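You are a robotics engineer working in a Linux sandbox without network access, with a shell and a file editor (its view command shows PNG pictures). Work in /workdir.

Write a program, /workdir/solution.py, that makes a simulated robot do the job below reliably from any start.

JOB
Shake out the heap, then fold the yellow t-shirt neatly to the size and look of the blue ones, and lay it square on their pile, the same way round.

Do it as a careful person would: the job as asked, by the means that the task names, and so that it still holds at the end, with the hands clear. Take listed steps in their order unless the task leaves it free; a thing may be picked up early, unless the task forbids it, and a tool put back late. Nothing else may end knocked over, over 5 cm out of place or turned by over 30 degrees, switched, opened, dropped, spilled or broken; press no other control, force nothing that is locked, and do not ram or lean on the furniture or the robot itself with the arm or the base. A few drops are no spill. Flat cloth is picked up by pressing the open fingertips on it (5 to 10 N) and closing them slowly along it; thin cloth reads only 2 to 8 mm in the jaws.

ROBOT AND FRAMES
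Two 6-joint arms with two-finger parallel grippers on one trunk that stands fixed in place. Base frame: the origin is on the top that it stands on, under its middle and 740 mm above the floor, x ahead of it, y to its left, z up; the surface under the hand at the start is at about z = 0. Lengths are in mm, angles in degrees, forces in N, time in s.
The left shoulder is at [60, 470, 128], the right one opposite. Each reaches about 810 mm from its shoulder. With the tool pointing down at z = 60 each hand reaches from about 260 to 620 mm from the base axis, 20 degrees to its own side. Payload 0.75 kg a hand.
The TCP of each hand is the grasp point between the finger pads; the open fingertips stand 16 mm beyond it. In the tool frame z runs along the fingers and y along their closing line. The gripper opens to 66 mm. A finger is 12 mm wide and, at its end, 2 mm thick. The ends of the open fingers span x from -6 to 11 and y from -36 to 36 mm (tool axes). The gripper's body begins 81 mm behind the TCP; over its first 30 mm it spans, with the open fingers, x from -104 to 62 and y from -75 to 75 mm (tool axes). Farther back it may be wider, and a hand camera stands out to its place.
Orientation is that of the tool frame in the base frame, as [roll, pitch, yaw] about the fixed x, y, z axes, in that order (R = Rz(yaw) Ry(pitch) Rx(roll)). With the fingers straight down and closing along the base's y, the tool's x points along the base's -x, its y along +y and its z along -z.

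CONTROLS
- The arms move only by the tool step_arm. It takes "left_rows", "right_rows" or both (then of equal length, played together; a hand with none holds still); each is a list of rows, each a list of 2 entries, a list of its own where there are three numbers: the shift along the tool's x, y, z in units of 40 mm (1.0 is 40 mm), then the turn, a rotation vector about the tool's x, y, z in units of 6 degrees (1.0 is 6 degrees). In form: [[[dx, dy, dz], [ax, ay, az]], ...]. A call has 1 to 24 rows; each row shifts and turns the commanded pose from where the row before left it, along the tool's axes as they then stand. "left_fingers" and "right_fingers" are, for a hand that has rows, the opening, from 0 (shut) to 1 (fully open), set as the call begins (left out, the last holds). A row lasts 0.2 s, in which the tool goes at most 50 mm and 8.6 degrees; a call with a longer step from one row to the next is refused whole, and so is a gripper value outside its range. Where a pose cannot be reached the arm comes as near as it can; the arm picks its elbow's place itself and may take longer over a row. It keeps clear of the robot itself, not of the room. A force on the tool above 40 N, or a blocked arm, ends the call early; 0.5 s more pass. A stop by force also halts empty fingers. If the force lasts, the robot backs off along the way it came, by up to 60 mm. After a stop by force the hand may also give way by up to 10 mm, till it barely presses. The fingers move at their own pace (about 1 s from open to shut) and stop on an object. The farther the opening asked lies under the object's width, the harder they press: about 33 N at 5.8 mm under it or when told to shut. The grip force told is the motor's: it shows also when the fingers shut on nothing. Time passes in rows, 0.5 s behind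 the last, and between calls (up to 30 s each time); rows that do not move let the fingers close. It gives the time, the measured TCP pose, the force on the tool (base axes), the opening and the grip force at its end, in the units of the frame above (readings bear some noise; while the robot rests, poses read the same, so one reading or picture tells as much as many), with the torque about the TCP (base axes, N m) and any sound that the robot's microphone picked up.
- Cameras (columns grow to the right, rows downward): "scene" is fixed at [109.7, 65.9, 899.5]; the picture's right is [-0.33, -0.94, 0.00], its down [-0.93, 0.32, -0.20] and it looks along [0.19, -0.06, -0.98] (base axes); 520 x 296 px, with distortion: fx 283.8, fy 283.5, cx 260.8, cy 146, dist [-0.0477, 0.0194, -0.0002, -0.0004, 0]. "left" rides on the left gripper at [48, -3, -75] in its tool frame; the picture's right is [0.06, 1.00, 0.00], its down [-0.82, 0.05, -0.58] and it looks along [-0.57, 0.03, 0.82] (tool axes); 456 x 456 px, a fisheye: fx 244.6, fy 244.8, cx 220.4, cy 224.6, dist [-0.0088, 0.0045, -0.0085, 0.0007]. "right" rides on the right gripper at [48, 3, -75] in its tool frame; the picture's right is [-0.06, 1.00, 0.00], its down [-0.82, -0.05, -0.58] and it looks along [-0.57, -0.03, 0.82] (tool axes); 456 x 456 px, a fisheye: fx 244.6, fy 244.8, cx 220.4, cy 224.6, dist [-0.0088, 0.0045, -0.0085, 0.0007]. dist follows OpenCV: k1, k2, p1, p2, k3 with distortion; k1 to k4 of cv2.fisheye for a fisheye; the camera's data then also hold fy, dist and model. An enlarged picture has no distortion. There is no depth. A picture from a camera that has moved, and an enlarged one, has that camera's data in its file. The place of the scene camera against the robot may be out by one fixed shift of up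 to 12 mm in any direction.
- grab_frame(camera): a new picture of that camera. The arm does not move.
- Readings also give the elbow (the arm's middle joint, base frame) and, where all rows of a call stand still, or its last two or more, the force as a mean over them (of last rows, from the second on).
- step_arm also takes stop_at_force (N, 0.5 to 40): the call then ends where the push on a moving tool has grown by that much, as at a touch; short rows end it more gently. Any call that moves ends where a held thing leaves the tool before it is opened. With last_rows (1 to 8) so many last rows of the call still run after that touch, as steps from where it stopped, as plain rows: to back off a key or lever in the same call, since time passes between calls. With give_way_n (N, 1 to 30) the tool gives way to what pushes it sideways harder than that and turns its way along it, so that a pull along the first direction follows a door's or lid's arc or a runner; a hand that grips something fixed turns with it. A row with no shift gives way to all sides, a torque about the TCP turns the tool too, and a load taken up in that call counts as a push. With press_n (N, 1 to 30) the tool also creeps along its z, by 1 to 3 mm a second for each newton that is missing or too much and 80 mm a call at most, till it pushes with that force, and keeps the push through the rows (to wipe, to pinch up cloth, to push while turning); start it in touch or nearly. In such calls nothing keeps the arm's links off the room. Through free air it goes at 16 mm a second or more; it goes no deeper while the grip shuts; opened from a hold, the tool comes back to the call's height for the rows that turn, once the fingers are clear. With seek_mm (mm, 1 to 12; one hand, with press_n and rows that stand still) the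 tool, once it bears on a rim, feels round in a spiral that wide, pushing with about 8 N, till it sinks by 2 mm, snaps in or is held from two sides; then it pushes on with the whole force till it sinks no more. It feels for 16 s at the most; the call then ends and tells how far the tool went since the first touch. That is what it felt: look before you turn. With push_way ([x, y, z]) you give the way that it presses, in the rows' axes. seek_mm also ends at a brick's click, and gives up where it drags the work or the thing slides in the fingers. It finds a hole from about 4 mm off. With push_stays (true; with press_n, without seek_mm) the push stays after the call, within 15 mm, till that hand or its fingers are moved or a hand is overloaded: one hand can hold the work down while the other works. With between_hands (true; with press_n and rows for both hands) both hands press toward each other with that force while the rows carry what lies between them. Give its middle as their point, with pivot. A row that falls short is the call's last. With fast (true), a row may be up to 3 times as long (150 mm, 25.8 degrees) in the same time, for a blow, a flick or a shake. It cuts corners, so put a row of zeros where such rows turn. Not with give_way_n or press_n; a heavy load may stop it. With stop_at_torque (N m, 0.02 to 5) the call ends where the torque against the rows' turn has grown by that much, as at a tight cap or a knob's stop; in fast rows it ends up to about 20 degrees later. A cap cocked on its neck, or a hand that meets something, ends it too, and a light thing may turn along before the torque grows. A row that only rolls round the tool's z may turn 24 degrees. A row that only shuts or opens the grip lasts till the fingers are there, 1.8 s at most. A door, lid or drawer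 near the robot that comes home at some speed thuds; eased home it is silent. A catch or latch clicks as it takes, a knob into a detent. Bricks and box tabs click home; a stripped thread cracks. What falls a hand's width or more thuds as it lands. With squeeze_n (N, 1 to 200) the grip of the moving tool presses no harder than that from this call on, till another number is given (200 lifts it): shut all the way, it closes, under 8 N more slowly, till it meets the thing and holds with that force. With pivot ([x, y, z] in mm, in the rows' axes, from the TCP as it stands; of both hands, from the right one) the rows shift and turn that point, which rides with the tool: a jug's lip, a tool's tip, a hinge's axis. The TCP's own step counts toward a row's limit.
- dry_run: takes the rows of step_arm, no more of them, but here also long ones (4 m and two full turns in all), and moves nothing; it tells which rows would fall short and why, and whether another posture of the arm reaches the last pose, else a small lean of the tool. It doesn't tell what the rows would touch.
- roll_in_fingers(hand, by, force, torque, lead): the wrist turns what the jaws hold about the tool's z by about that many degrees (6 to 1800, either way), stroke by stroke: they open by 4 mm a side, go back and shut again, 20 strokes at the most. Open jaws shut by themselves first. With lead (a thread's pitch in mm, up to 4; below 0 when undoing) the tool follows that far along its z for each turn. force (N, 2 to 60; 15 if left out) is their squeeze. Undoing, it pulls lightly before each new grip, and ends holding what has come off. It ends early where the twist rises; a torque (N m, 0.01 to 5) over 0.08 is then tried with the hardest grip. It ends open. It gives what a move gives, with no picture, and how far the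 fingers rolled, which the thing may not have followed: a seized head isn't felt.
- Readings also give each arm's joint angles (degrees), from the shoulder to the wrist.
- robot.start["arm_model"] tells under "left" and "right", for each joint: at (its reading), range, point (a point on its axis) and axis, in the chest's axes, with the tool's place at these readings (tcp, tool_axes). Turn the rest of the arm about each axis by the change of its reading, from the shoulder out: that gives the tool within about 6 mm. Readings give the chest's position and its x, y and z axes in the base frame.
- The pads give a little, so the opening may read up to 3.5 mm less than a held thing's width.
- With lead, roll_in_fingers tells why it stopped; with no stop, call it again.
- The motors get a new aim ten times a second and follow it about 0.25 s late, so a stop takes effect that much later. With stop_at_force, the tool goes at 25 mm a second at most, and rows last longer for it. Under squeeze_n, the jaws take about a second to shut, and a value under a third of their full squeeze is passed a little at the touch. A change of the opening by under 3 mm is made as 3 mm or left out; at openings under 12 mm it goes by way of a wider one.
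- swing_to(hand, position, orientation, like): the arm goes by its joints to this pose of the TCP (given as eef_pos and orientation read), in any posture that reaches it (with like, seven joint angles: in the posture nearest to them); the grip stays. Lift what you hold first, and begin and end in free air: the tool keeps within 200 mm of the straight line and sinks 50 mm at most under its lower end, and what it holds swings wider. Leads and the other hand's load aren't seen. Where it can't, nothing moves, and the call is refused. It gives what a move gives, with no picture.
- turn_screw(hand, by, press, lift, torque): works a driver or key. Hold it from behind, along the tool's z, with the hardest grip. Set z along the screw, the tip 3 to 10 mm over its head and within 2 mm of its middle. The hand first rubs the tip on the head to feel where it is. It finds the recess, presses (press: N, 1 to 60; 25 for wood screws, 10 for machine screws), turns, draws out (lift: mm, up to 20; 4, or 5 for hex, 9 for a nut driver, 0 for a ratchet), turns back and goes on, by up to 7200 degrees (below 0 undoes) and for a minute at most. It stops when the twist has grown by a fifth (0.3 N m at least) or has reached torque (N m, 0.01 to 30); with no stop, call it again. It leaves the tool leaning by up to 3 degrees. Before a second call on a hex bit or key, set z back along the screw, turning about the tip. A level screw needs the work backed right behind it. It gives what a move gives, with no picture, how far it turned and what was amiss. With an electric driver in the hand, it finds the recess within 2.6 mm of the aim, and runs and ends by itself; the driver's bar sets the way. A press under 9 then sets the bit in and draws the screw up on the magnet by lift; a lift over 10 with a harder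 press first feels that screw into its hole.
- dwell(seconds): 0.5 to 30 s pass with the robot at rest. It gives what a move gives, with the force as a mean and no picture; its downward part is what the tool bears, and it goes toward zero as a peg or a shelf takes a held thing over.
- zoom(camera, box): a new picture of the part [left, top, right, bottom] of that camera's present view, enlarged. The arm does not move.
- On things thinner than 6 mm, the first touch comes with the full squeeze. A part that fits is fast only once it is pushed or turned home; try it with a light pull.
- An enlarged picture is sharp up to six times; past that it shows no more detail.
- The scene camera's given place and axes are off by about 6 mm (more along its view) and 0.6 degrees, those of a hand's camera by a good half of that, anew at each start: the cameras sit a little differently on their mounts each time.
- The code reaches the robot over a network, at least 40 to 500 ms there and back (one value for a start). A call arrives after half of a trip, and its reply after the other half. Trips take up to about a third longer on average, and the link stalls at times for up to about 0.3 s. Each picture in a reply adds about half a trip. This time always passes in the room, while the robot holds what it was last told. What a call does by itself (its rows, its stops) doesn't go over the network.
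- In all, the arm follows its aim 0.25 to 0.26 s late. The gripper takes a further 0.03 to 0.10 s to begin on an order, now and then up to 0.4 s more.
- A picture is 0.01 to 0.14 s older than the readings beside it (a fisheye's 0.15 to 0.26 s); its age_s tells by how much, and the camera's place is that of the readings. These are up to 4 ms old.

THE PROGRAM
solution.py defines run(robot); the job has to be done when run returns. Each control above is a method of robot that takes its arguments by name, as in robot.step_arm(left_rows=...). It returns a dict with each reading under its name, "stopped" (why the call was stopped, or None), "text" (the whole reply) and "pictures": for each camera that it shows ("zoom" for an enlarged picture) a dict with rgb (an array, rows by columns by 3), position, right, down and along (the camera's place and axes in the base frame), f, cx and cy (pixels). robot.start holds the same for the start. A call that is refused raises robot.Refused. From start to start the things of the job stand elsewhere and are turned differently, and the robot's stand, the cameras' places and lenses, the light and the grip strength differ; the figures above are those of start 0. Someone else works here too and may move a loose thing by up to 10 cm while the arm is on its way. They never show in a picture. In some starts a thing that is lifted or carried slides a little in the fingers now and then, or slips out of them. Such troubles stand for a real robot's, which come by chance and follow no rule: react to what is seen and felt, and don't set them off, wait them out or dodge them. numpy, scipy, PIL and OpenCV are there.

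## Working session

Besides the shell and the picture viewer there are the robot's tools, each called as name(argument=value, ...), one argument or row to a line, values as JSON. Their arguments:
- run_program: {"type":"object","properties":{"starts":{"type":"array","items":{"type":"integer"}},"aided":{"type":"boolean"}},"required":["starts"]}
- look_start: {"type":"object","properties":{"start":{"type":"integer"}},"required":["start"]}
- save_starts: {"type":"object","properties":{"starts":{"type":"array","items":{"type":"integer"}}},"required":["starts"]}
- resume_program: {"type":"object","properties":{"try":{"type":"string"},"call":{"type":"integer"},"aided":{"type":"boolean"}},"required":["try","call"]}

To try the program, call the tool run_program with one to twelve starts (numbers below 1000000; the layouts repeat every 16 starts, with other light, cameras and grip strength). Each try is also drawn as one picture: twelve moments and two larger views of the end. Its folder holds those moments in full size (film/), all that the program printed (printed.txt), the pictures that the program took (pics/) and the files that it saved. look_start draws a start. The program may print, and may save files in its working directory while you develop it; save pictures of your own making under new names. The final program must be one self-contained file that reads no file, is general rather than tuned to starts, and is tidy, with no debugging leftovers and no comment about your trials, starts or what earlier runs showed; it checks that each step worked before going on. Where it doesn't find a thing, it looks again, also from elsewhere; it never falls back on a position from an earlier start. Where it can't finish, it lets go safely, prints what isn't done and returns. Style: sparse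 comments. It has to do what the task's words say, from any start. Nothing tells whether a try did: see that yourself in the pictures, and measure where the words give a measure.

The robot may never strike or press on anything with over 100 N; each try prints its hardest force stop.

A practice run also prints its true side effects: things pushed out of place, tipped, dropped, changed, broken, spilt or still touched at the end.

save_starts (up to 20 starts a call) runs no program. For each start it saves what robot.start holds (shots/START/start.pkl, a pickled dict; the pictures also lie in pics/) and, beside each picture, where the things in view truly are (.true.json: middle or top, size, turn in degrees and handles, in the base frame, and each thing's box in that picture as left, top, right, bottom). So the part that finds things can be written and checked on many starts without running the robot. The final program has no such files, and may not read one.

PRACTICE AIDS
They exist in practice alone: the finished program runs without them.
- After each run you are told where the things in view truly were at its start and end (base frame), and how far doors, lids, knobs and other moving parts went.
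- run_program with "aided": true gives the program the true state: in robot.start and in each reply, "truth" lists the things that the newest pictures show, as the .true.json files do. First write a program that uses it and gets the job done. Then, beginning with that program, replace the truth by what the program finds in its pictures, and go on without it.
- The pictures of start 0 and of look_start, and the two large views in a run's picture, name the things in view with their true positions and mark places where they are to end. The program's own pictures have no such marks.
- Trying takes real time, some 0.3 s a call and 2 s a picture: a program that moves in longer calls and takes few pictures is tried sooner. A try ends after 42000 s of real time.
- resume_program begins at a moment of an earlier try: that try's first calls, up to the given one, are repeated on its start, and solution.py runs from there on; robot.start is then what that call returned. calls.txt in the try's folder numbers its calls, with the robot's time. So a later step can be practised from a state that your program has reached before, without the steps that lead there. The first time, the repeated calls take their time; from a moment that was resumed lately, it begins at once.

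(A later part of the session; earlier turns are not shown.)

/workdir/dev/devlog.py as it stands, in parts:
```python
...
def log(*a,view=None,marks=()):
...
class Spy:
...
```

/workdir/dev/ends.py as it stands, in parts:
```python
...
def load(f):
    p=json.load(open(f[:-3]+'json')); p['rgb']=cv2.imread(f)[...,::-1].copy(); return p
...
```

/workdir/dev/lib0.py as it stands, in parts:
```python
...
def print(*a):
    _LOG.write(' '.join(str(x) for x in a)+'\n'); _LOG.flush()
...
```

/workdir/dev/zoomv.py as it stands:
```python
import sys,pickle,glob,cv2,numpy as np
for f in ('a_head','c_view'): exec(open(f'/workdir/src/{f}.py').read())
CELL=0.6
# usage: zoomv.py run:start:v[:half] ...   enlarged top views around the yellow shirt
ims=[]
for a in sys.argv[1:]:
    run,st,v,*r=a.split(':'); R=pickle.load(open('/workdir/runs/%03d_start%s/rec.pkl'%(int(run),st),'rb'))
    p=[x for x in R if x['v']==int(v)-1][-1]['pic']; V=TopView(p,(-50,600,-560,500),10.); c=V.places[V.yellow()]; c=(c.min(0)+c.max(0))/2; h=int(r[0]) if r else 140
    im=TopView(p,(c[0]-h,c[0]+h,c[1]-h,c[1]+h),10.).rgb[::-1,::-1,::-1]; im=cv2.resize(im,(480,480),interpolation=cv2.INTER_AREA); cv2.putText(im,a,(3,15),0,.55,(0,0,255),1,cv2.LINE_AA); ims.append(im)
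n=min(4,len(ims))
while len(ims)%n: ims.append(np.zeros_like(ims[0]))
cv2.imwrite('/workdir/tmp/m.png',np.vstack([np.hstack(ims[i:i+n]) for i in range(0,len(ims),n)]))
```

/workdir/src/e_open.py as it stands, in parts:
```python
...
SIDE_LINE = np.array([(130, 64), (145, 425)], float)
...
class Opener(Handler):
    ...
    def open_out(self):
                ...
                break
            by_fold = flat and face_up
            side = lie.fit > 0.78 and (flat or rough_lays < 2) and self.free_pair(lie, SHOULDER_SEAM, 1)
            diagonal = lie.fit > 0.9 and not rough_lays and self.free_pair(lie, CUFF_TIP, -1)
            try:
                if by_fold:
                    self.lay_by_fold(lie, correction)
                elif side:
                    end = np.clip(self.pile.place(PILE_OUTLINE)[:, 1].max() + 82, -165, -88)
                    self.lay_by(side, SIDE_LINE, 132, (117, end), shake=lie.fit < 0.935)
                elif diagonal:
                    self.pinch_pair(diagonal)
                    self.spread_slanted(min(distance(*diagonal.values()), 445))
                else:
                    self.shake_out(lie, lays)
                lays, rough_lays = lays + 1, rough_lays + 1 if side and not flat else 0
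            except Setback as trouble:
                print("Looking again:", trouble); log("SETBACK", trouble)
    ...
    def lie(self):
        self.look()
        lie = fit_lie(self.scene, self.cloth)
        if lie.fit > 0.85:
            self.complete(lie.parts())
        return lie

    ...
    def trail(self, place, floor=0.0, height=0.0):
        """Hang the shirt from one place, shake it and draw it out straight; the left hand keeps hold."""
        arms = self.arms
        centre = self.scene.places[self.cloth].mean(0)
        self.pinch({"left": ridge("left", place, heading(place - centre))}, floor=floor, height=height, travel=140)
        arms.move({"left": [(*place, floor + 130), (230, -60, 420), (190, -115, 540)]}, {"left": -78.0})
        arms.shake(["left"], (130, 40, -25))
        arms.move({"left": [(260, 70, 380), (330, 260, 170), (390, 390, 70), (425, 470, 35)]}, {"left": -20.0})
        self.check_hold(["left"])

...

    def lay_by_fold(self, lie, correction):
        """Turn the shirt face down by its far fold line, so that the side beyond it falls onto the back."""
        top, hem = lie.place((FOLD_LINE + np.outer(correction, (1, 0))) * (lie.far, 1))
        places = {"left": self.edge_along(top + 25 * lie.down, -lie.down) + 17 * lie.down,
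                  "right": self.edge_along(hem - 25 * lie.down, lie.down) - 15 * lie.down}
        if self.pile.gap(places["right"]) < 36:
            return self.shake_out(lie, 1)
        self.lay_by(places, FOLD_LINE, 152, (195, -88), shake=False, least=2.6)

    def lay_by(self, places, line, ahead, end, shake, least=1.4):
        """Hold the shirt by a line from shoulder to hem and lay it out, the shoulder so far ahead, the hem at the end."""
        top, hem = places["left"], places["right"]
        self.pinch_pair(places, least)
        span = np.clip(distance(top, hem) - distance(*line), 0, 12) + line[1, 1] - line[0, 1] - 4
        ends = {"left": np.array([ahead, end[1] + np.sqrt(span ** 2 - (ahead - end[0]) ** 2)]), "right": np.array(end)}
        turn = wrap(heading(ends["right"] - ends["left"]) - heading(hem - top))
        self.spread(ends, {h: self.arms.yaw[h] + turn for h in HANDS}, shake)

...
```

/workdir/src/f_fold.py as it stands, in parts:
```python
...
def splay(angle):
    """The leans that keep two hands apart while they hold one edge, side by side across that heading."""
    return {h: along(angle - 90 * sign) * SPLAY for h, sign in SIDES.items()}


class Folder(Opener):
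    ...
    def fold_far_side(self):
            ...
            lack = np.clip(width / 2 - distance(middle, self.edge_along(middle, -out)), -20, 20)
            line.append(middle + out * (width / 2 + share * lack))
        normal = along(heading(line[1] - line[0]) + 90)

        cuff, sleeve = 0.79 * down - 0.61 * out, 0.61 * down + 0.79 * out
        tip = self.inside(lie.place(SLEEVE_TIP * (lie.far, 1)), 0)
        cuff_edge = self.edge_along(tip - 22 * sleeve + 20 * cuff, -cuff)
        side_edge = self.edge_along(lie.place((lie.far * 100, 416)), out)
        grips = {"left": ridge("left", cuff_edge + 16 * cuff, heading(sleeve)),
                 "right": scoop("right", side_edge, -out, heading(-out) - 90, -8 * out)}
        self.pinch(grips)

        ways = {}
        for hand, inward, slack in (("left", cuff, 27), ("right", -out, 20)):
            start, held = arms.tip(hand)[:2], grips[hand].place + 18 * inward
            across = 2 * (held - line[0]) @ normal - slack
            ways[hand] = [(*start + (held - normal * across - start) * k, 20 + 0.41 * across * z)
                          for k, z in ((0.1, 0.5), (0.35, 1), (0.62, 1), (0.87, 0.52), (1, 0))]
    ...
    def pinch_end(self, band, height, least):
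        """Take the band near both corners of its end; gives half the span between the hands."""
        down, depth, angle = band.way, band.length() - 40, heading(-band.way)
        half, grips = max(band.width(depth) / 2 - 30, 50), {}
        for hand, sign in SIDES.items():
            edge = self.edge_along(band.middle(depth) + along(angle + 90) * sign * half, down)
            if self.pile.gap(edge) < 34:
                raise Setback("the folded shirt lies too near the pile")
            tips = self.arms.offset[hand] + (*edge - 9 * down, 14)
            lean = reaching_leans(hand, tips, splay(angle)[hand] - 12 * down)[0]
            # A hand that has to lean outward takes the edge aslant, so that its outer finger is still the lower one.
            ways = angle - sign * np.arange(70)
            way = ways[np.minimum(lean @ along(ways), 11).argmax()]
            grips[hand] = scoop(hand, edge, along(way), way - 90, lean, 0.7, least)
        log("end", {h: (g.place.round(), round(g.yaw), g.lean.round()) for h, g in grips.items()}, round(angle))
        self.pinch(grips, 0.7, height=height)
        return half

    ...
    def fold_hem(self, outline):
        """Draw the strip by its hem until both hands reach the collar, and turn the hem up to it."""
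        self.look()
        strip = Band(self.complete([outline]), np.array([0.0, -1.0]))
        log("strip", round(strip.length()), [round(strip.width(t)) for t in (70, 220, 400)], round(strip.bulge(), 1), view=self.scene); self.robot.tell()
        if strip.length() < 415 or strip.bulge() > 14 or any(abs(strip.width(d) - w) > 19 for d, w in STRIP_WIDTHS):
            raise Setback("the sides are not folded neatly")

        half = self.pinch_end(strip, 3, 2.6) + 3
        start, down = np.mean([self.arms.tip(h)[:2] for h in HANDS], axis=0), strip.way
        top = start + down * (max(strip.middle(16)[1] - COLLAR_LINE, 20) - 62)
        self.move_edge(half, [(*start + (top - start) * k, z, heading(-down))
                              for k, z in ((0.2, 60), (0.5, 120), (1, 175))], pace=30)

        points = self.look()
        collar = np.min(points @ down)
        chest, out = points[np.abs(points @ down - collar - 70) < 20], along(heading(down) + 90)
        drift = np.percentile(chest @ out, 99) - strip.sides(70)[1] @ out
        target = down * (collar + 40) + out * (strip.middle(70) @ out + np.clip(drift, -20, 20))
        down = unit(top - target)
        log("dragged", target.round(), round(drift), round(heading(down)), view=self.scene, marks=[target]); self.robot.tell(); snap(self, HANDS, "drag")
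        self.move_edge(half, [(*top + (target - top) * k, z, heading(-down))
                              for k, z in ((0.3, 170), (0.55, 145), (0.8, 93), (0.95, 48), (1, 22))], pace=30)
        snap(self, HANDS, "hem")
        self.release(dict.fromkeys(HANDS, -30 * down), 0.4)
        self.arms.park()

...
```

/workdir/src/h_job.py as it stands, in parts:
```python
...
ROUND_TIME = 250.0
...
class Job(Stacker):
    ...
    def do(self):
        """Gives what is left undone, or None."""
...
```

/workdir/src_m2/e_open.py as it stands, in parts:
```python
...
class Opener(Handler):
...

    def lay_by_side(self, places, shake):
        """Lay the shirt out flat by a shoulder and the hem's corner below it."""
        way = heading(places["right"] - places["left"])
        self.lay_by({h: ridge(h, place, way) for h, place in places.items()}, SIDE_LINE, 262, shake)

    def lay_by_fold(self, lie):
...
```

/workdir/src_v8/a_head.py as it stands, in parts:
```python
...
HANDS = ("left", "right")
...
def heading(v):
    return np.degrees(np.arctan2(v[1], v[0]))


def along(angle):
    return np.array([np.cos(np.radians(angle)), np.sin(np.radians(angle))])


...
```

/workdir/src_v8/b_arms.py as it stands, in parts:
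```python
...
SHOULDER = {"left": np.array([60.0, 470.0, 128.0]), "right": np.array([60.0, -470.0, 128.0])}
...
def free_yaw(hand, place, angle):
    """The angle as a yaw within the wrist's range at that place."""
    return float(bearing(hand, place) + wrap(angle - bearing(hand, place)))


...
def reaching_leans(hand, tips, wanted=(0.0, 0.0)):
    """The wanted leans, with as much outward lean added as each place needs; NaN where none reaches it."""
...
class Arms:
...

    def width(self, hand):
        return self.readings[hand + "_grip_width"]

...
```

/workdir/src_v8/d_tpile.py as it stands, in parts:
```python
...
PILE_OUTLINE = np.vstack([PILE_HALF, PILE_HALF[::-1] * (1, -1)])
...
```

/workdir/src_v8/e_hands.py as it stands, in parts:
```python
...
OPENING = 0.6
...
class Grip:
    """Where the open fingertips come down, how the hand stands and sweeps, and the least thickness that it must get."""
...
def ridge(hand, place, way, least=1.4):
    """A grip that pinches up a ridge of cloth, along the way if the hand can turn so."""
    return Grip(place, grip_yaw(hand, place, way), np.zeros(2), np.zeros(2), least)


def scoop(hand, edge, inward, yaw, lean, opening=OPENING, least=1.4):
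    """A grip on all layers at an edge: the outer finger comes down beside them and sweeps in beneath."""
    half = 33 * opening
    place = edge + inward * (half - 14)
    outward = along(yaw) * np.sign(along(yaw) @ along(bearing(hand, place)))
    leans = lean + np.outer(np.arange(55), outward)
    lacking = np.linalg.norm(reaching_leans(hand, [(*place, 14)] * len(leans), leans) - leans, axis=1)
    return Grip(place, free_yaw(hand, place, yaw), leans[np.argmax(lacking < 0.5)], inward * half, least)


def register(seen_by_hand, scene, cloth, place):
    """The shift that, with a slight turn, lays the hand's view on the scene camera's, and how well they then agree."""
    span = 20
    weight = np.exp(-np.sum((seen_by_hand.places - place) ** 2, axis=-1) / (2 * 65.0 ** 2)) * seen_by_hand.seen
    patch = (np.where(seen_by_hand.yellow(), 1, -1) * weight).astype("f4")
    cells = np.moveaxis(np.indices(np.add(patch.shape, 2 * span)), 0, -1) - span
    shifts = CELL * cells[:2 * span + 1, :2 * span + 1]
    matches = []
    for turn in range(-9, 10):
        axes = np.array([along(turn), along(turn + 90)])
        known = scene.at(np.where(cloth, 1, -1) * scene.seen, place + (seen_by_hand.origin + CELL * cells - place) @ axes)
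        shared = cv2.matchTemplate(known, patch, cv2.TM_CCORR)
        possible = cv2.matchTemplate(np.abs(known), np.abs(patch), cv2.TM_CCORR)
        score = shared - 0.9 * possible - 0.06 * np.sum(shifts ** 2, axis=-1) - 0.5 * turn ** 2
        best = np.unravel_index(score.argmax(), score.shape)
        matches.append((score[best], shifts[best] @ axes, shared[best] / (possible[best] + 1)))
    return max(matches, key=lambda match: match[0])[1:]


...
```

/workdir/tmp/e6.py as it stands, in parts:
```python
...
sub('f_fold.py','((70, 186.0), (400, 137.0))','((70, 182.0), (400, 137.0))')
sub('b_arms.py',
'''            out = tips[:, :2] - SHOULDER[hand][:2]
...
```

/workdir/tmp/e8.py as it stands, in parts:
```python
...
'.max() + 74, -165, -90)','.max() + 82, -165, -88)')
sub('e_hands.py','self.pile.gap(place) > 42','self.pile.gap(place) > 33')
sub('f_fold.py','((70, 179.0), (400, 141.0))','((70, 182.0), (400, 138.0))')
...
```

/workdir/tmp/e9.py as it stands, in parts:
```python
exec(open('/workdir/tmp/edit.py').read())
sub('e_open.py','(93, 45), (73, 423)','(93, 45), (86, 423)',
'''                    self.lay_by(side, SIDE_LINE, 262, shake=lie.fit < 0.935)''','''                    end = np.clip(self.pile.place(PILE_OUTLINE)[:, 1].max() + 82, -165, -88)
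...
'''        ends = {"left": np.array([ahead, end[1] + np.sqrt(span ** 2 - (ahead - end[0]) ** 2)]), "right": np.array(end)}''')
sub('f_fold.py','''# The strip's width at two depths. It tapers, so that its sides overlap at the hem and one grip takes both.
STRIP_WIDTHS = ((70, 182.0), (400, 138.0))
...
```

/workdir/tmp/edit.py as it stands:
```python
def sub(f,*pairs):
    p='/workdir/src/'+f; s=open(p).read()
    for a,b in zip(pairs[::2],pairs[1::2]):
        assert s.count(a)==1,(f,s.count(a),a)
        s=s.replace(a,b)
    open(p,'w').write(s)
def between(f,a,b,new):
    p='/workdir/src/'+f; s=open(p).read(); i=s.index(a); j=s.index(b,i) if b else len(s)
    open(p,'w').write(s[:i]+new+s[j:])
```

```bash
cd /workdir; sed -n '/> strip/,/> half/p' runs/044_start112/log.txt | cut -c1-230; grep -A1 '> laid\|> lie' runs/044_start112/log.txt | cut -c1-330; python3 dev/vs.py 44 112 'lie|strip|drag|hem|half|laid|sight' 330 : 4
```

```text
<v09> strip 445 [181, 168, 165] 5.2
    truth {'own_corners': [[261, -91, 15], [241, -83, 16], [290, 257, 7], [186, 234, 26]], 'neck': [245, 330, 2], 'lies_open': 0.48, 'top_z': 32, 'corners': [[334, -91, 10], [321, 331, 2], [148, 313, 8], [175, -89, 6]]}
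end {'left': (array([216., -91.]), -7, array([39.,  7.])), 'right': (array([319., -93.]), 2, array([-27.,  11.]))} 92
  [33 t=161.7 +3] 16r  L[212 -80  40] F[0 9 2] w46.2 g0.0 R[324 -81  58] F[1 0 2] w46.4 g0.0 
<v10> sight left [216. -91.] [-6. 14.] 0.96 [-16.5  11.6   0.9]
<v11> sight right [319. -93.] [ 3.9902562  -0.27902589] 0.976 [-17.5  10.8   2.7]
  [37 t=164.2 +5] 3r  L[197 -93  30] F[-3 21 13] w42.8 g0.1 R[309 -86  29] F[2 3 0] w46.4 g0.1 
  [38 t=165.8 +7] 4r P L[197 -93  30] F[-1 21 10] w43.7 g0.2 R[304 -84  22] F[1 2 4] w46.4 g0.1 
  [39 t=167.1 +6] 3r P L[197 -93  30] F[-1 20 10] w43.7 g0.2 R[303 -84  19] F[ 6  2 13] w46.6 g1.1 
  [40 t=168.8 +12] 5r P L[195 -78  28] F[  1 -10   8] w3.4 g21.1 R[298 -62  17] F[-6 -7  4] w3.8 g21.1 
  [41 t=171.0 +13] 7r  L[ 193 -138  164] F[ 2 -6 -1] w3.4 g20.9 R[ 302 -126  178] F[-2  1 -5] w3.6 g21.2 
<v12> dragged [270. 164.] 13 -91
    truth {'own_corners': [[257, -122, 186], [229, -122, 156], [309, 123, 7], [204, 99, 23]], 'neck': [266, 198, 2], 'lies_open': 0.39, 'top_z': 188, 'corners': [[325, -130, 175], [342, 197, 3], [168, 182, 9], [174, -139, 136]]}
  [45 t=175.4 +24] 13r  L[194 165  36] F[ 2 -3  1] w3.4 g21.1 R[298 167  29] F[ -8 -13   2] w3.6 g20.8 
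  [48 t=177.4 +13] 2r  L[194 165  35] F[ 1 -1  2] w26.5 g0.0 R[303 168  30] F[-5 -7  1] w26.5 g0.1 
  [49 t=179.0 +13] 4r  L[193 209  76] F[ 0  0 -4] w26.5 g0.1 R[307 201  57] F[ 9 14 -2] w26.7 g0.2 
  [50 t=183.3 +4] 18r  L[254 499 179] F[-3 -2 -2] w26.5 g0.0 R[ 249 -487  226] F[3 0 2] w26.7 g0.2 
<v17> half 220 [181, 174] 1.6 -85
<v02> lie [236.  46. 265. 359. 130.] 0.947 True True [-33. -48.] [([310.0, -349.0, 31.0], 3.0), ([298.0, -355.0, 10.0], 1.0)]
    truth {'own_corners': [[85, -171, 13], [357, -177, 10], [467, 151, 7], [195, 162, 12]], 'neck': [226, 251, 2], 'lies_open': 0.86, 'top_z': 24, 'corners': [[479, 149, 7], [97, 226, 7], [76, -171, 6], [357, -177, 10]]}
--
<v06> lie [258. 117. 273.   2.  94.] 0.96 True False [-7. -1.] [([310.0, -349.0, 31.0], 3.0), ([298.0, -355.0, 10.0], 1.0)]
    truth {'own_corners': [[411, -91, 2], [233, -87, 16], [275, 256, 11], [475, 256, 5]], 'neck': [229, 328, 2], 'lies_open': 0.76, 'top_z': 21, 'corners': [[414, -90, 12], [475, 256, 5], [132, 309, 10], [167, -95, 7]]}
--
<v27> laid [0.24 0.08 0.54 0.1  0.28 0.21 0.25] [([292.0, -171.0, 31.0], 10.0), ([281.0, -181.0, 10.0], 7.0)]
    truth {'own_corners': [[196, -229, 46], [222, -158, 60], [261, -217, 62], [254, -122, 53]], 'neck': [191, -196, 44], 'lies_open': 0.26, 'top_z': 76, 'corners': [[401, -237, 67], [384, -76, 56], [190, -91, 41], [207, -276, 59]]}
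(1328, 1892, 3)
```

View /workdir/tmp/m.png

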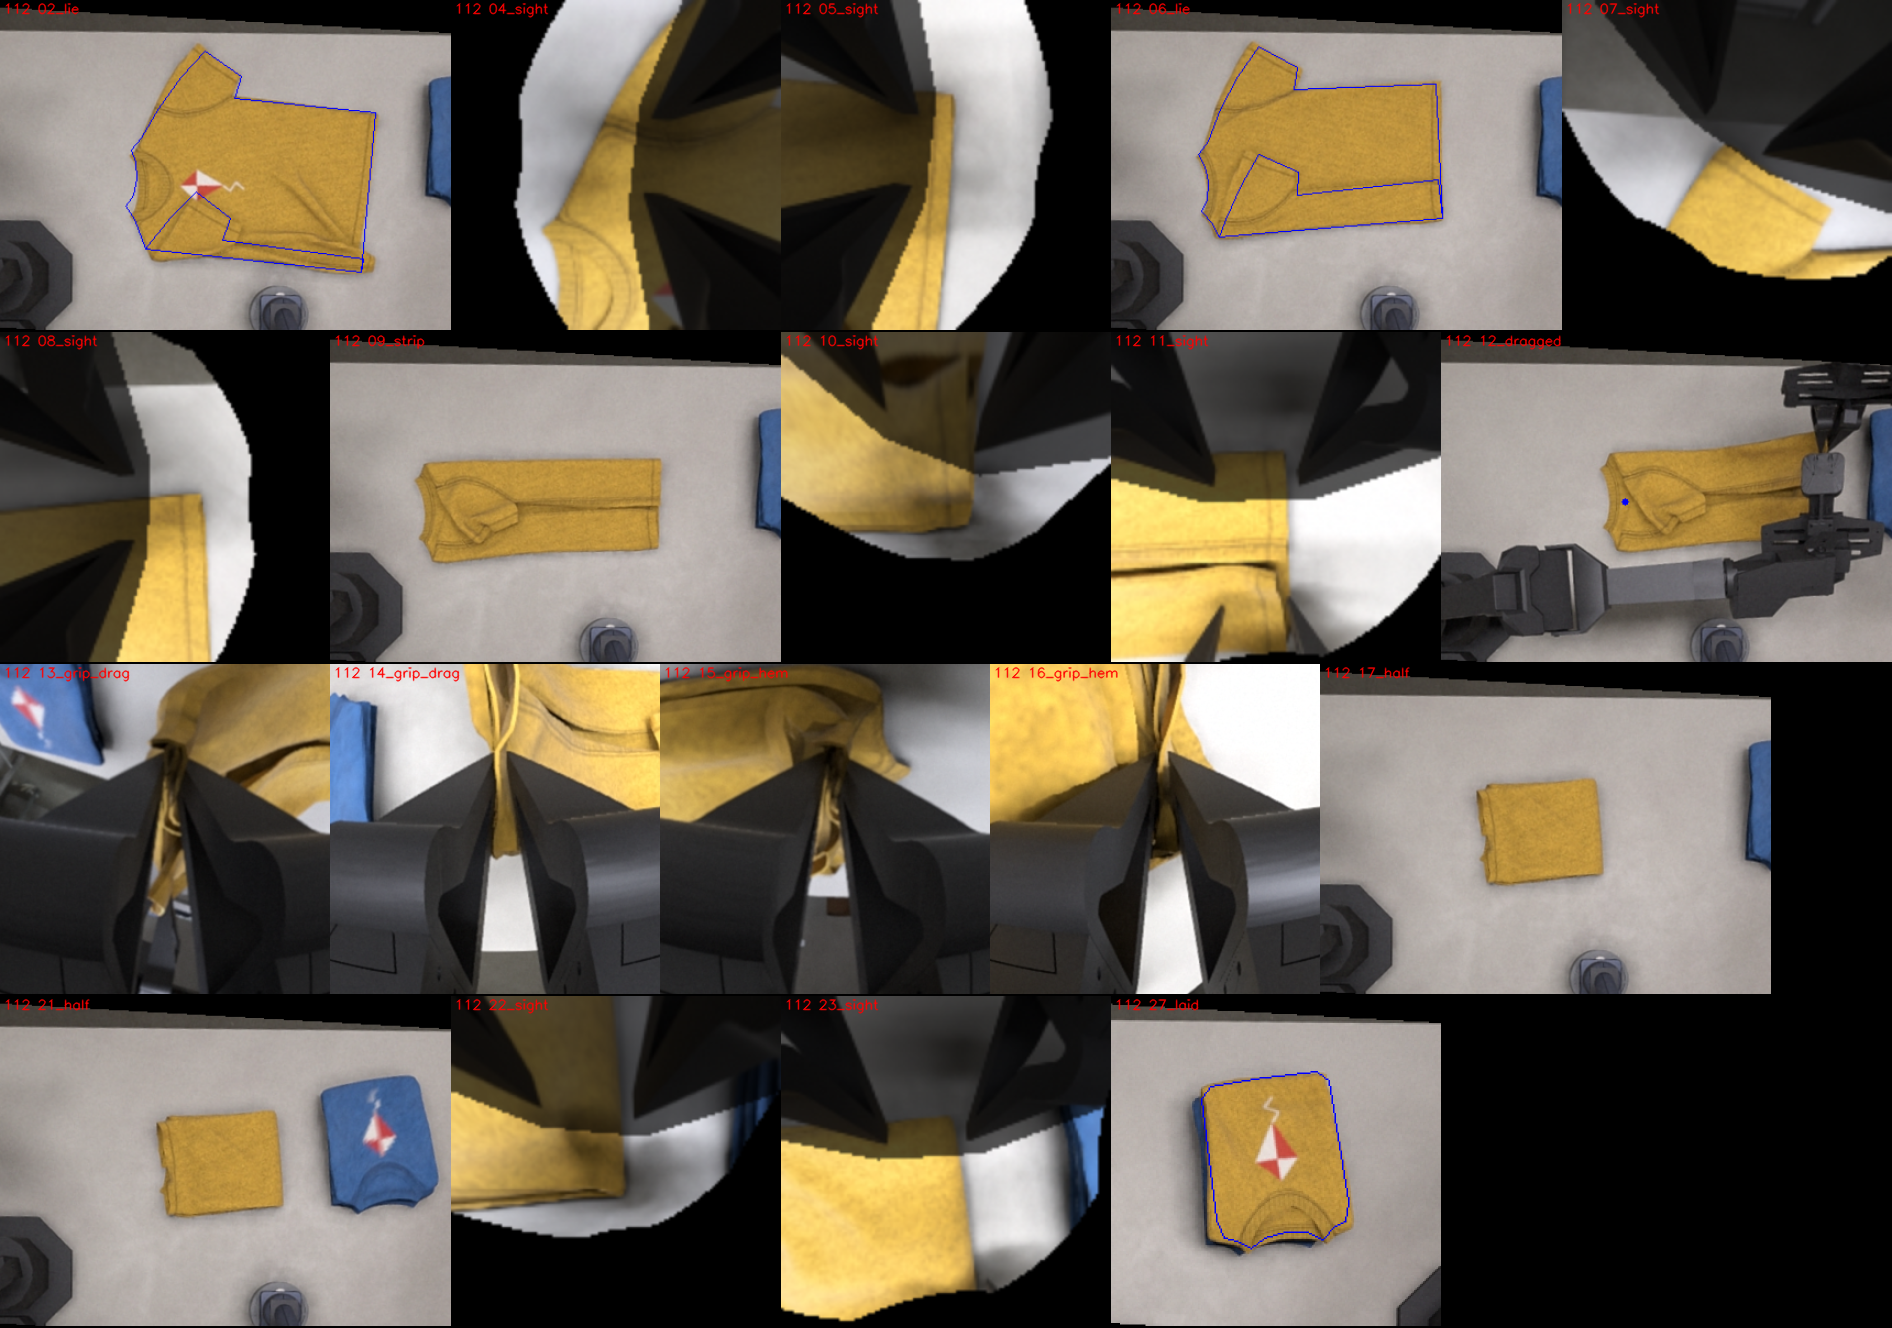

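```bash
cd /workdir && python3 dev/zoomv.py 44:112:17:150 44:112:27:150 44:112:12:330; cat > tmp/mast.py <<'E'
import sys,pickle,glob,numpy as np
for f in sorted(glob.glob('/workdir/src/*.py')): exec(open(f).read())
for run in sys.argv[1:]:
  for d in sorted(glob.glob('/workdir/runs/%03d_*'%int(run))):
    R=pickle.load(open(d+'/rec.pkl','rb')); out=[]
    for r in R:
        for h in HANDS:
            p=np.array(r['read'][h+'_eef_pos']); T=Rotation.from_euler('xyz',r['read'][h+'_orientation'],degrees=True); w=p-T.apply([0,0,200])
            L=np.vstack([np.linspace(SHOULDER[h],w,60),np.linspace(w,p,20)]); out.append((round(np.linalg.norm(L[:,:2],axis=1).min()),h[0],r['v'],w.round().astype(int).tolist()))
    print(d[-12:],sorted(out)[:3])
E
python3 tmp/mast.py 44 41 42
```

```text
044_start112 [(83, 'l', 9, [88, -106, 195]), (83, 'l', 10, [88, -106, 195]), (83, 'l', 10, [88, -106, 195])]
/041_start80 [(128, 'l', 24, [137, -53, 225]), (128, 'l', 25, [137, -53, 225]), (140, 'l', 2, [147, -29, 256])]
/041_start81 [(119, 'l', 27, [126, -42, 404]), (126, 'l', 26, [131, -30, 424]), (142, 'r', 7, [105, -96, 255])]
/041_start82 [(130, 'l', 44, [138, -47, 228]), (130, 'l', 45, [138, -47, 228]), (130, 'l', 46, [138, -47, 228])]
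/041_start83 [(133, 'l', 29, [139, -31, 418]), (139, 'l', 27, [151, -54, 231]), (139, 'l', 28, [151, -54, 231])]
/041_start84 [(136, 'l', 24, [146, -49, 227]), (136, 'l', 25, [146, -49, 227]), (153, 'l', 26, [157, -8, 450])]
/041_start85 [(133, 'l', 30, [139, -27, 425]), (134, 'l', 28, [144, -52, 225]), (134, 'l', 29, [144, -52, 225])]
/041_start86 [(121, 'l', 38, [126, -35, 413]), (126, 'l', 39, [133, -40, 398]), (129, 'l', 36, [136, -36, 225])]
/041_start87 [(123, 'l', 35, [128, -25, 430]), (128, 'l', 34, [131, -15, 444]), (134, 'l', 32, [145, -56, 228])]
/041_start88 [(131, 'l', 35, [135, -11, 451]), (147, 'l', 33, [165, -80, 225]), (147, 'l', 34, [165, -80, 225])]
/041_start91 [(114, 'l', 26, [121, -55, 228]), (114, 'l', 27, [121, -55, 228]), (119, 'l', 28, [125, -36, 411])]
/041_start93 [(122, 'l', 37, [130, -50, 229]), (122, 'l', 38, [130, -50, 229]), (138, 'l', 40, [143, -17, 443])]
/041_start95 [(113, 'l', 34, [115, -15, 453]), (128, 'l', 32, [139, -65, 231]), (128, 'l', 33, [139, -65, 231])]
042_start101 [(98, 'l', 67, [106, -101, 240]), (98, 'l', 68, [106, -101, 240]), (129, 'l', 53, [138, -50, 227])]
042_start102 [(117, 'l', 34, [122, -35, 414]), (118, 'l', 32, [125, -50, 227]), (118, 'l', 33, [125, -50, 227])]
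042_start104 [(105, 'l', 46, [107, -9, 459]), (111, 'l', 71, [123, -100, 236]), (128, 'r', 57, [144, 96, 241])]
042_start105 [(98, 'l', 77, [107, -103, 245]), (104, 'l', 114, [106, -20, 442]), (111, 'l', 34, [115, -30, 426])]
042_start106 [(63, 'l', 43, [64, -105, 239]), (73, 'l', 104, [76, -104, 251]), (77, 'l', 39, [80, -105, 234])]
042_start107 [(114, 'r', 38, [127, 101, 244]), (115, 'l', 26, [122, -52, 227]), (115, 'l', 27, [122, -52, 227])]
042_start108 [(114, 'l', 90, [119, -39, 226]), (114, 'l', 91, [119, -39, 226]), (117, 'l', 28, [126, -70, 224])]
042_start110 [(126, 'l', 69, [135, -49, 221]), (126, 'l', 70, [135, -49, 221]), (127, 'l', 28, [137, -63, 232])]
042_start111 [(92, 'l', 42, [100, -100, 240]), (92, 'l', 43, [100, -100, 240]), (97, 'l', 46, [105, -105, 242])]
/042_start97 [(86, 'l', 87, [91, -100, 244]), (86, 'l', 88, [91, -100, 244]), (123, 'l', 26, [128, -22, 435])]
/042_start98 [(88, 'l', 54, [94, -105, 238]), (111, 'l', 34, [114, -28, 430]), (117, 'l', 95, [120, -22, 436])]
/042_start99 [(88, 'l', 64, [94, -99, 247]), (93, 'l', 60, [100, -102, 243]), (94, 'l', 76, [101, -105, 232])]
```

View /workdir/tmp/m.png

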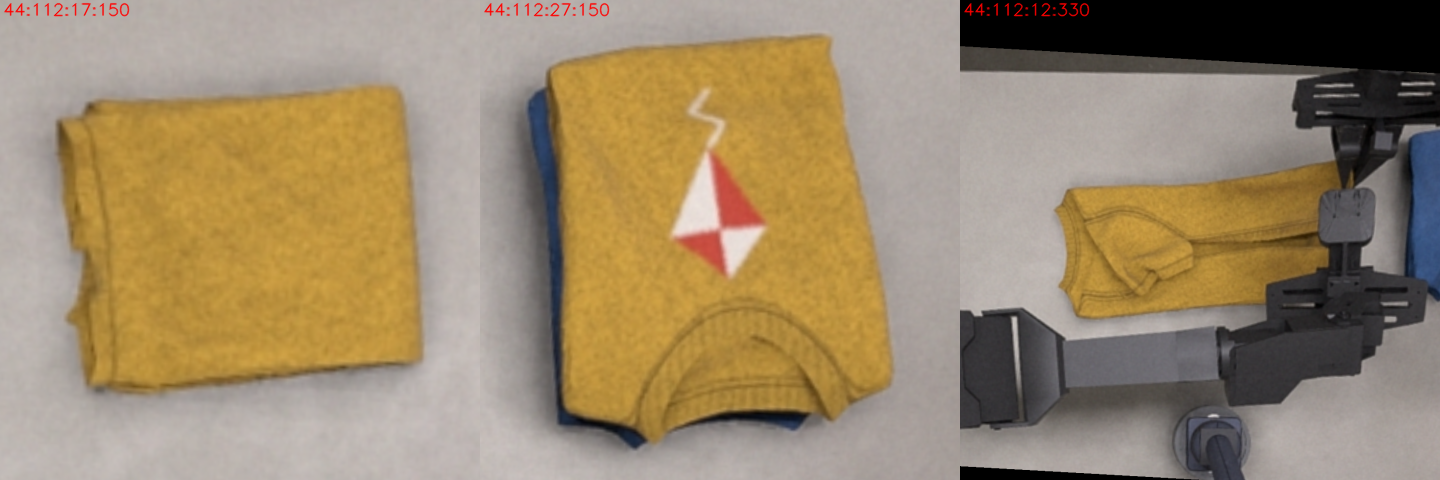

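```bash
cd /workdir && cat > tmp/e10.py <<'E'
exec(open('/workdir/tmp/edit.py').read())
sub('b_arms.py','''    def width(self, hand):''','''    def scene_error(self):
        """What has to be added to a place in the scene camera's frame to get the true one."""
        return np.mean(list(self.offset.values()), axis=0)[:2]

    def first_reaching(self, hand, place, leans):
        """The index of the first lean with which the hand reaches a place on the table."""
        needed = reaching_leans(hand, [self.offset[hand] + (*place, 14)] * len(leans), leans)
        return np.argmax(np.linalg.norm(needed - leans, axis=1) < 0.5)

    def width(self, hand):''')
between('e_hands.py','def scoop(','def register(','''def scoop(hand, edge, way, lean, opening=OPENING, least=1.4):
    """A grip on all layers at an edge: the outer finger comes down beside them and sweeps that way, in beneath."""
    half = 33 * opening
    place = edge + along(way) * (half - 14)
    return Grip(place, free_yaw(hand, place, way - 90), lean, along(way) * half, least)


''')
sub('f_fold.py','''        grips = {"left": ridge(''','''        leans = -8 * out - np.outer(np.arange(55), down)
        lean = leans[arms.first_reaching("right", side_edge, leans)]
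        grips = {"left": ridge(''','scoop("right", side_edge, -out, heading(-out) - 90, -8 * out)','scoop("right", side_edge, heading(-out), lean)',
'(collar + 40)','(collar + 47)',', 20) - 62)',', 20) - 62) + (12, 0)')
between('f_fold.py','            tips = self.arms.offset','        log("end"','''            # Near the end of its reach a hand takes the edge aslant.
            ways = angle - sign * np.arange(65)
            leans = np.array([splay(way)[hand] + 12 * along(way) for way in ways])
            best = self.arms.first_reaching(hand, edge, leans)
            grips[hand] = scoop(hand, edge, ways[best], leans[best], 0.7, least)
''')
sub('e_open.py','''end = np.clip(self.pile.place(PILE_OUTLINE)[:, 1].max() + 82, -165, -88)
                    self.lay_by(side, SIDE_LINE, 132, (117, end), shake=lie.fit < 0.935)''','''self.lay_by_side(side, shake=lie.fit < 0.935)''',
'''    def lay_by_fold(''','''    def lay_by_side(self, places, shake):
        pile_edge = (self.pile.place(PILE_OUTLINE) + self.arms.scene_error())[:, 1].max()
        self.lay_by(places, SIDE_LINE, 130, (116, np.clip(pile_edge + 82, -165, -88)), shake)

    def lay_by_fold(''','152, (195, -88)','145, (200, -86)',
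'''        arms = self.arms
        rise, near''','''        arms = self.arms
        ends = {h: end - arms.scene_error() for h, end in ends.items()}
        rise, near''',
'''ends = {"left": np.array([ahead, end[1] + np.sqrt(span ** 2 - (ahead - end[0]) ** 2)]), "right": np.array(end)}''',
'''ends = {"left": np.array([ahead, end[1] + np.sqrt(span ** 2 - (ahead - end[0]) ** 2)]), "right": end}''')
E
python3 tmp/e10.py; grep -h "sight" runs/04[12]_*/log.txt | sed 's/.*\[//; s/\]//' | awk '{x+=$1;y+=$2;xx+=$1*$1;yy+=$2*$2;n++} END{print x/n,y/n,sqrt(xx/n),sqrt(yy/n)}'
cat > dev/x21.py <<'E'
TIME_LIMIT=400.0; ROUND_TIME=300.0
def run(robot):
    undone=Job(Spy(robot)).do(); log("END",undone); print("END",undone)
E
bash dev/build.sh x21; python3 dev/mock.py 12 37:61:7 44:112:2 44:112:6 44:112:9 44:112:12 44:112:17 30:0:22 44:112:17 30:0:20 30:0:22 30:0:20 30:0:20 30:0:22 30:0:20 30:0:28 | tail -5;  grep -v '^  ' tmp/mock_start12/log.txt | cut -c1-150 | head -22
```

```text
-7.075 -0.347086 11.644 10.0935
Gripping again: the left hand has not got all the cloth
Gripping again: the left hand has not got all the cloth
END the shirt is not folded and stacked: it has not landed on the pile
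mock done 83 calls 192 s; cpu 2.9
<v01> lie [205.  83. 354. 273.  90.] 0.952 False False [  90. -288.] [([273.0, -326.0, 31.0], 3.0), ([261.0, -332.0, 10.0], 0.0)]
<v02> lay [163. 290.] [392. -86.] 441
<v03> sight left [163. 290.] [0. 0.] 1.0 [0. 0. 3.]
<v04> sight right [392. -86.] [0. 0.] 1.0 [0. 0. 3.]
<v05> lie [236.  46. 265. 359. 130.] 0.947 True True [-33. -48.] [([310.0, -349.0, 31.0], 3.0), ([298.0, -355.0, 10.0], 1.0)]
<v06> lay [344. 217.] [ 304. -166.] 385
<v07> sight left [344. 217.] [0. 0.] 1.0 [0.  0.  1.5]
<v08> sight right [ 304. -166.] [0. 0.] 1.0 [0.  0.  1.5]
<v09> lie [258. 117. 273.   2.  94.] 0.96 True False [-7. -1.] [([310.0, -349.0, 31.0], 3.0), ([298.0, -355.0, 10.0], 1.0)]
<v10> sight left [477. 243.] [0. 0.] 1.0 [0.  0.  0.8]
<v11> sight right [424. -70.] [0. 0.] 1.0 [0.  0.  0.8]
<v12> strip 445 [181, 168, 165] 5.2
end {'left': (array([217., -91.]), -18, array([29.,  3.])), 'right': (array([319., -93.]), 2, array([-27.,  11.]))} 92
<v13> sight left [217. -91.] [0. 0.] 1.0 [0.  0.  0.4]
<v14> sight right [319. -93.] [0. 0.] 1.0 [0.  0.  0.8]
<v15> dragged [270. 157.] 13 -87
<v20> half 220 [181, 174] 1.6 -85
push 90 174 37
<v21> bare [0 0] 0 0.0
<v22> half 217 [182, 165] 1.6 -79
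end {'left': (array([207., -29.]), 11, array([24., 17.])), 'right': (array([309.,  -2.]), 11, array([-29.,   6.]))} 101
<v23> sight left [207. -29.] [0. 0.] 1.0 [0.  0.  0.4]
```

run_program(
  starts=[129,130,131,132,133,134,135,136,138,139,142,143],
  aided=true,
)

```text
start 129: the program ran to its end; ended at 340 s after 153 calls; force stops 0; side effects: none; picture: runs/045_start129/film.png
truly, at the start (base frame, mm): yellow t-shirt middle [252.0, -30.0, 35.0], its own corners (two of the hem, then the upper outer ends) [[208.0, -23.0, 1.0], [258.0, -3.0, 2.0], [368.0, -21.0, 1.0], [212.0, -88.0, 1.0]], the middle of its top edge [282.0, -31.0, 56.0], 18% lying open; folded blue t-shirt middle [339.0, -425.0, 31.0], turned 81.0 degrees; folded blue t-shirt middle [329.0, -422.0, 10.0], turned 79.0 degrees
truly, at the end (base frame, mm): yellow t-shirt middle [341.0, -406.0, 56.0], its own corners (two of the hem, then the upper outer ends) [[261.0, -459.0, 49.0], [266.0, -376.0, 56.0], [273.0, -457.0, 62.0], [304.0, -383.0, 50.0]], the middle of its top edge [228.0, -410.0, 43.0], 27% lying open; folded blue t-shirt middle [329.0, -413.0, 31.0], turned 87.0 degrees; folded blue t-shirt middle [319.0, -414.0, 10.0], turned 86.0 degrees
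END None

start 130: the program ran to its end; ended at 427 s after 173 calls; force stops 0; side effects: none; picture: runs/045_start130/film.png
truly, at the start (base frame, mm): yellow t-shirt middle [274.0, -33.0, 32.0], its own corners (two of the hem, then the upper outer ends) [[270.0, 46.0, 1.0], [278.0, -26.0, 1.0], [176.0, -82.0, 1.0], [351.0, 22.0, 1.0]], the middle of its top edge [252.0, -117.0, 5.0], 21% lying open; folded blue t-shirt middle [306.0, -359.0, 31.0], turned 115.0 degrees; folded blue t-shirt middle [298.0, -365.0, 10.0], turned 112.0 degrees
truly, at the end (base frame, mm): yellow t-shirt middle [233.0, 80.0, 9.0], its own corners (two of the hem, then the upper outer ends) [[78.0, 210.0, 10.0], [238.0, 144.0, 5.0], [105.0, -152.0, 12.0], [423.0, 200.0, 6.0]], the middle of its top edge [346.0, -50.0, 2.0], 64% lying open; folded blue t-shirt middle [306.0, -359.0, 31.0], turned 115.0 degrees; folded blue t-shirt middle [298.0, -365.0, 10.0], turned 112.0 degrees
END the shirt is not folded and stacked: the shirt does not lie open

start 131: the program ran to its end; ended at 232 s after 145 calls; force stops 0; side effects: none; picture: runs/045_start131/film.png
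truly, at the start (base frame, mm): yellow t-shirt middle [224.0, 17.0, 32.0], its own corners (two of the hem, then the upper outer ends) [[220.0, 96.0, 1.0], [228.0, 24.0, 1.0], [126.0, -32.0, 1.0], [301.0, 72.0, 1.0]], the middle of its top edge [202.0, -67.0, 5.0], 21% lying open; folded blue t-shirt middle [325.0, -299.0, 31.0], turned 111.0 degrees; folded blue t-shirt middle [317.0, -307.0, 10.0], turned 108.0 degrees
truly, at the end (base frame, mm): yellow t-shirt middle [339.0, -276.0, 54.0], its own corners (two of the hem, then the upper outer ends) [[274.0, -341.0, 45.0], [245.0, -255.0, 47.0], [299.0, -330.0, 62.0], [271.0, -257.0, 49.0]], the middle of its top edge [228.0, -315.0, 43.0], 29% lying open; folded blue t-shirt middle [319.0, -279.0, 31.0], turned 114.0 degrees; folded blue t-shirt middle [311.0, -284.0, 10.0], turned 112.0 degrees
Looking again: the right hand has not got all the cloth
END None

start 132: the program ran to its end; ended at 255 s after 134 calls; force stops 0; side effects: none; picture: runs/045_start132/film.png
truly, at the start (base frame, mm): yellow t-shirt middle [202.0, 20.0, 35.0], its own corners (two of the hem, then the upper outer ends) [[158.0, 27.0, 1.0], [208.0, 47.0, 2.0], [318.0, 29.0, 1.0], [162.0, -38.0, 1.0]], the middle of its top edge [232.0, 19.0, 56.0], 18% lying open; folded blue t-shirt middle [308.0, -346.0, 31.0], turned 117.0 degrees; folded blue t-shirt middle [302.0, -351.0, 10.0], turned 114.0 degrees
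truly, at the end (base frame, mm): yellow t-shirt middle [244.0, 130.0, 8.0], its own corners (two of the hem, then the upper outer ends) [[302.0, -95.0, 14.0], [249.0, -90.0, 7.0], [289.0, 251.0, 15.0], [196.0, 190.0, 29.0]], the middle of its top edge [222.0, 319.0, 2.0], 45% lying open; folded blue t-shirt middle [308.0, -346.0, 31.0], turned 117.0 degrees; folded blue t-shirt middle [302.0, -351.0, 10.0], turned 114.0 degrees
Looking again: the right hand has not got all the cloth
END the shirt is not folded and stacked: the sides are not folded neatly

start 133: the program ran to its end; ended at 246 s after 131 calls; force stops 0; side effects: none; picture: runs/045_start133/film.png
truly, at the start (base frame, mm): yellow t-shirt middle [202.0, 20.0, 35.0], its own corners (two of the hem, then the upper outer ends) [[158.0, 27.0, 1.0], [208.0, 47.0, 2.0], [318.0, 29.0, 1.0], [162.0, -38.0, 1.0]], the middle of its top edge [232.0, 19.0, 56.0], 18% lying open; folded blue t-shirt middle [330.0, -344.0, 31.0], turned 85.0 degrees; folded blue t-shirt middle [320.0, -343.0, 10.0], turned 83.0 degrees
truly, at the end (base frame, mm): yellow t-shirt middle [350.0, -370.0, 51.0], its own corners (two of the hem, then the upper outer ends) [[280.0, -482.0, 15.0], [267.0, -281.0, 47.0], [286.0, -389.0, 61.0], [295.0, -366.0, 52.0]], the middle of its top edge [229.0, -370.0, 43.0], 32% lying open; folded blue t-shirt middle [330.0, -353.0, 31.0], turned 93.0 degrees; folded blue t-shirt middle [318.0, -358.0, 10.0], turned 90.0 degrees
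END None

start 134: the program ran to its end; ended at 367 s after 194 calls; force stops 0; side effects: none; picture: runs/045_start134/film.png
truly, at the start (base frame, mm): yellow t-shirt middle [228.0, 20.0, 35.0], its own corners (two of the hem, then the upper outer ends) [[272.0, 13.0, 1.0], [222.0, -7.0, 2.0], [112.0, 10.0, 1.0], [268.0, 78.0, 1.0]], the middle of its top edge [198.0, 21.0, 56.0], 18% lying open; folded blue t-shirt middle [305.0, -332.0, 31.0], turned 66.0 degrees; folded blue t-shirt middle [296.0, -337.0, 10.0], turned 64.0 degrees
truly, at the end (base frame, mm): yellow t-shirt middle [314.0, -338.0, 56.0], its own corners (two of the hem, then the upper outer ends) [[218.0, -375.0, 47.0], [241.0, -281.0, 46.0], [240.0, -366.0, 64.0], [284.0, -308.0, 48.0]], the middle of its top edge [204.0, -307.0, 43.0], 28% lying open; folded blue t-shirt middle [301.0, -329.0, 31.0], turned 76.0 degrees; folded blue t-shirt middle [293.0, -326.0, 10.0], turned 75.0 degrees
END None

start 135: the program ran to its end; ended at 240 s after 139 calls; force stops 0; side effects: none; picture: runs/045_start135/film.png
truly, at the start (base frame, mm): yellow t-shirt middle [256.0, -27.0, 32.0], its own corners (two of the hem, then the upper outer ends) [[260.0, -106.0, 1.0], [252.0, -34.0, 1.0], [354.0, 22.0, 1.0], [179.0, -82.0, 1.0]], the middle of its top edge [278.0, 57.0, 5.0], 21% lying open; folded blue t-shirt middle [304.0, -425.0, 31.0], turned 100.0 degrees; folded blue t-shirt middle [293.0, -437.0, 10.0], turned 98.0 degrees
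truly, at the end (base frame, mm): yellow t-shirt middle [328.0, -412.0, 53.0], its own corners (two of the hem, then the upper outer ends) [[255.0, -502.0, 47.0], [232.0, -376.0, 47.0], [286.0, -458.0, 57.0], [275.0, -397.0, 50.0]], the middle of its top edge [218.0, -454.0, 43.0], 30% lying open; folded blue t-shirt middle [310.0, -419.0, 31.0], turned 110.0 degrees; folded blue t-shirt middle [300.0, -427.0, 10.0], turned 107.0 degrees
Looking again: the right hand has not got all the cloth
END None

start 136: the program ran to its end; ended at 239 s after 123 calls; force stops 0; side effects: none; picture: runs/045_start136/film.png
truly, at the start (base frame, mm): yellow t-shirt middle [252.0, 20.0, 35.0], its own corners (two of the hem, then the upper outer ends) [[208.0, 27.0, 1.0], [258.0, 47.0, 2.0], [368.0, 29.0, 1.0], [212.0, -38.0, 1.0]], the middle of its top edge [282.0, 19.0, 56.0], 18% lying open; folded blue t-shirt middle [268.0, -294.0, 31.0], turned 123.0 degrees; folded blue t-shirt middle [263.0, -299.0, 10.0], turned 120.0 degrees
truly, at the end (base frame, mm): yellow t-shirt middle [273.0, -275.0, 54.0], its own corners (two of the hem, then the upper outer ends) [[225.0, -370.0, 49.0], [184.0, -298.0, 52.0], [229.0, -343.0, 58.0], [220.0, -270.0, 54.0]], the middle of its top edge [201.0, -355.0, 45.0], 29% lying open; folded blue t-shirt middle [275.0, -279.0, 31.0], turned 130.0 degrees; folded blue t-shirt middle [270.0, -285.0, 10.0], turned 126.0 degrees
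Pushing again: right hand out of reach, approached as far as the arm can
END None

start 138: the program ran to its end; ended at 332 s after 190 calls; force stops 0; side effects: none; picture: runs/045_start138/film.png
truly, at the start (base frame, mm): yellow t-shirt middle [202.0, 20.0, 35.0], its own corners (two of the hem, then the upper outer ends) [[158.0, 27.0, 1.0], [208.0, 47.0, 2.0], [318.0, 29.0, 1.0], [162.0, -38.0, 1.0]], the middle of its top edge [232.0, 19.0, 56.0], 18% lying open; folded blue t-shirt middle [283.0, -318.0, 31.0], turned 118.0 degrees; folded blue t-shirt middle [276.0, -323.0, 10.0], turned 115.0 degrees
truly, at the end (base frame, mm): yellow t-shirt middle [303.0, -312.0, 54.0], its own corners (two of the hem, then the upper outer ends) [[255.0, -395.0, 48.0], [217.0, -223.0, 17.0], [209.0, -341.0, 44.0], [262.0, -309.0, 46.0]], the middle of its top edge [201.0, -368.0, 43.0], 30% lying open; folded blue t-shirt middle [283.0, -312.0, 31.0], turned 118.0 degrees; folded blue t-shirt middle [275.0, -314.0, 10.0], turned 116.0 degrees
Gripping again: the left hand has not got all the cloth
Gripping again: the left hand has not got all the cloth
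END the shirt lies on the pile, but it lies askew

start 139: the program ran to its end; ended at 236 s after 131 calls; force stops 0; side effects: none; picture: runs/045_start139/film.png
truly, at the start (base frame, mm): yellow t-shirt middle [252.0, -30.0, 35.0], its own corners (two of the hem, then the upper outer ends) [[208.0, -23.0, 1.0], [258.0, -3.0, 2.0], [368.0, -21.0, 1.0], [212.0, -88.0, 1.0]], the middle of its top edge [282.0, -31.0, 56.0], 18% lying open; folded blue t-shirt middle [316.0, -422.0, 31.0], turned 79.0 degrees; folded blue t-shirt middle [306.0, -420.0, 10.0], turned 76.0 degrees
truly, at the end (base frame, mm): yellow t-shirt middle [338.0, -435.0, 53.0], its own corners (two of the hem, then the upper outer ends) [[227.0, -517.0, 42.0], [277.0, -368.0, 58.0], [265.0, -449.0, 63.0], [290.0, -409.0, 48.0]], the middle of its top edge [228.0, -419.0, 43.0], 30% lying open; folded blue t-shirt middle [323.0, -425.0, 31.0], turned 86.0 degrees; folded blue t-shirt middle [313.0, -423.0, 10.0], turned 84.0 degrees
END None

start 142: the program ran to its end; ended at 284 s after 145 calls; force stops 0; side effects: none; picture: runs/045_start142/film.png
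truly, at the start (base frame, mm): yellow t-shirt middle [206.0, 23.0, 32.0], its own corners (two of the hem, then the upper outer ends) [[210.0, -56.0, 1.0], [202.0, 16.0, 1.0], [304.0, 72.0, 1.0], [129.0, -32.0, 1.0]], the middle of its top edge [228.0, 107.0, 5.0], 21% lying open; folded blue t-shirt middle [325.0, -353.0, 31.0], turned 88.0 degrees; folded blue t-shirt middle [315.0, -353.0, 10.0], turned 85.0 degrees
truly, at the end (base frame, mm): yellow t-shirt middle [325.0, -340.0, 54.0], its own corners (two of the hem, then the upper outer ends) [[229.0, -371.0, 47.0], [241.0, -284.0, 45.0], [270.0, -362.0, 59.0], [287.0, -296.0, 50.0]], the middle of its top edge [213.0, -335.0, 43.0], 28% lying open; folded blue t-shirt middle [319.0, -340.0, 31.0], turned 88.0 degrees; folded blue t-shirt middle [308.0, -339.0, 10.0], turned 86.0 degrees
END None

start 143: the program ran to its end; ended at 272 s after 162 calls; force stops 0; side effects: none; picture: runs/045_start143/film.png
truly, at the start (base frame, mm): yellow t-shirt middle [228.0, 20.0, 35.0], its own corners (two of the hem, then the upper outer ends) [[272.0, 13.0, 1.0], [222.0, -7.0, 2.0], [112.0, 10.0, 1.0], [268.0, 78.0, 1.0]], the middle of its top edge [198.0, 21.0, 56.0], 18% lying open; folded blue t-shirt middle [254.0, -301.0, 31.0], turned 86.0 degrees; folded blue t-shirt middle [244.0, -301.0, 10.0], turned 84.0 degrees
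truly, at the end (base frame, mm): yellow t-shirt middle [261.0, -298.0, 59.0], its own corners (two of the hem, then the upper outer ends) [[194.0, -383.0, 49.0], [183.0, -228.0, 45.0], [185.0, -345.0, 43.0], [195.0, -277.0, 58.0]], the middle of its top edge [154.0, -328.0, 43.0], 27% lying open; folded blue t-shirt middle [250.0, -298.0, 31.0], turned 101.0 degrees; folded blue t-shirt middle [238.0, -308.0, 10.0], turned 99.0 degrees
Gripping again: the left hand has not got all the cloth
Gripping again: the left hand has not got all the cloth
END the shirt lies on the pile, but it is not square
```

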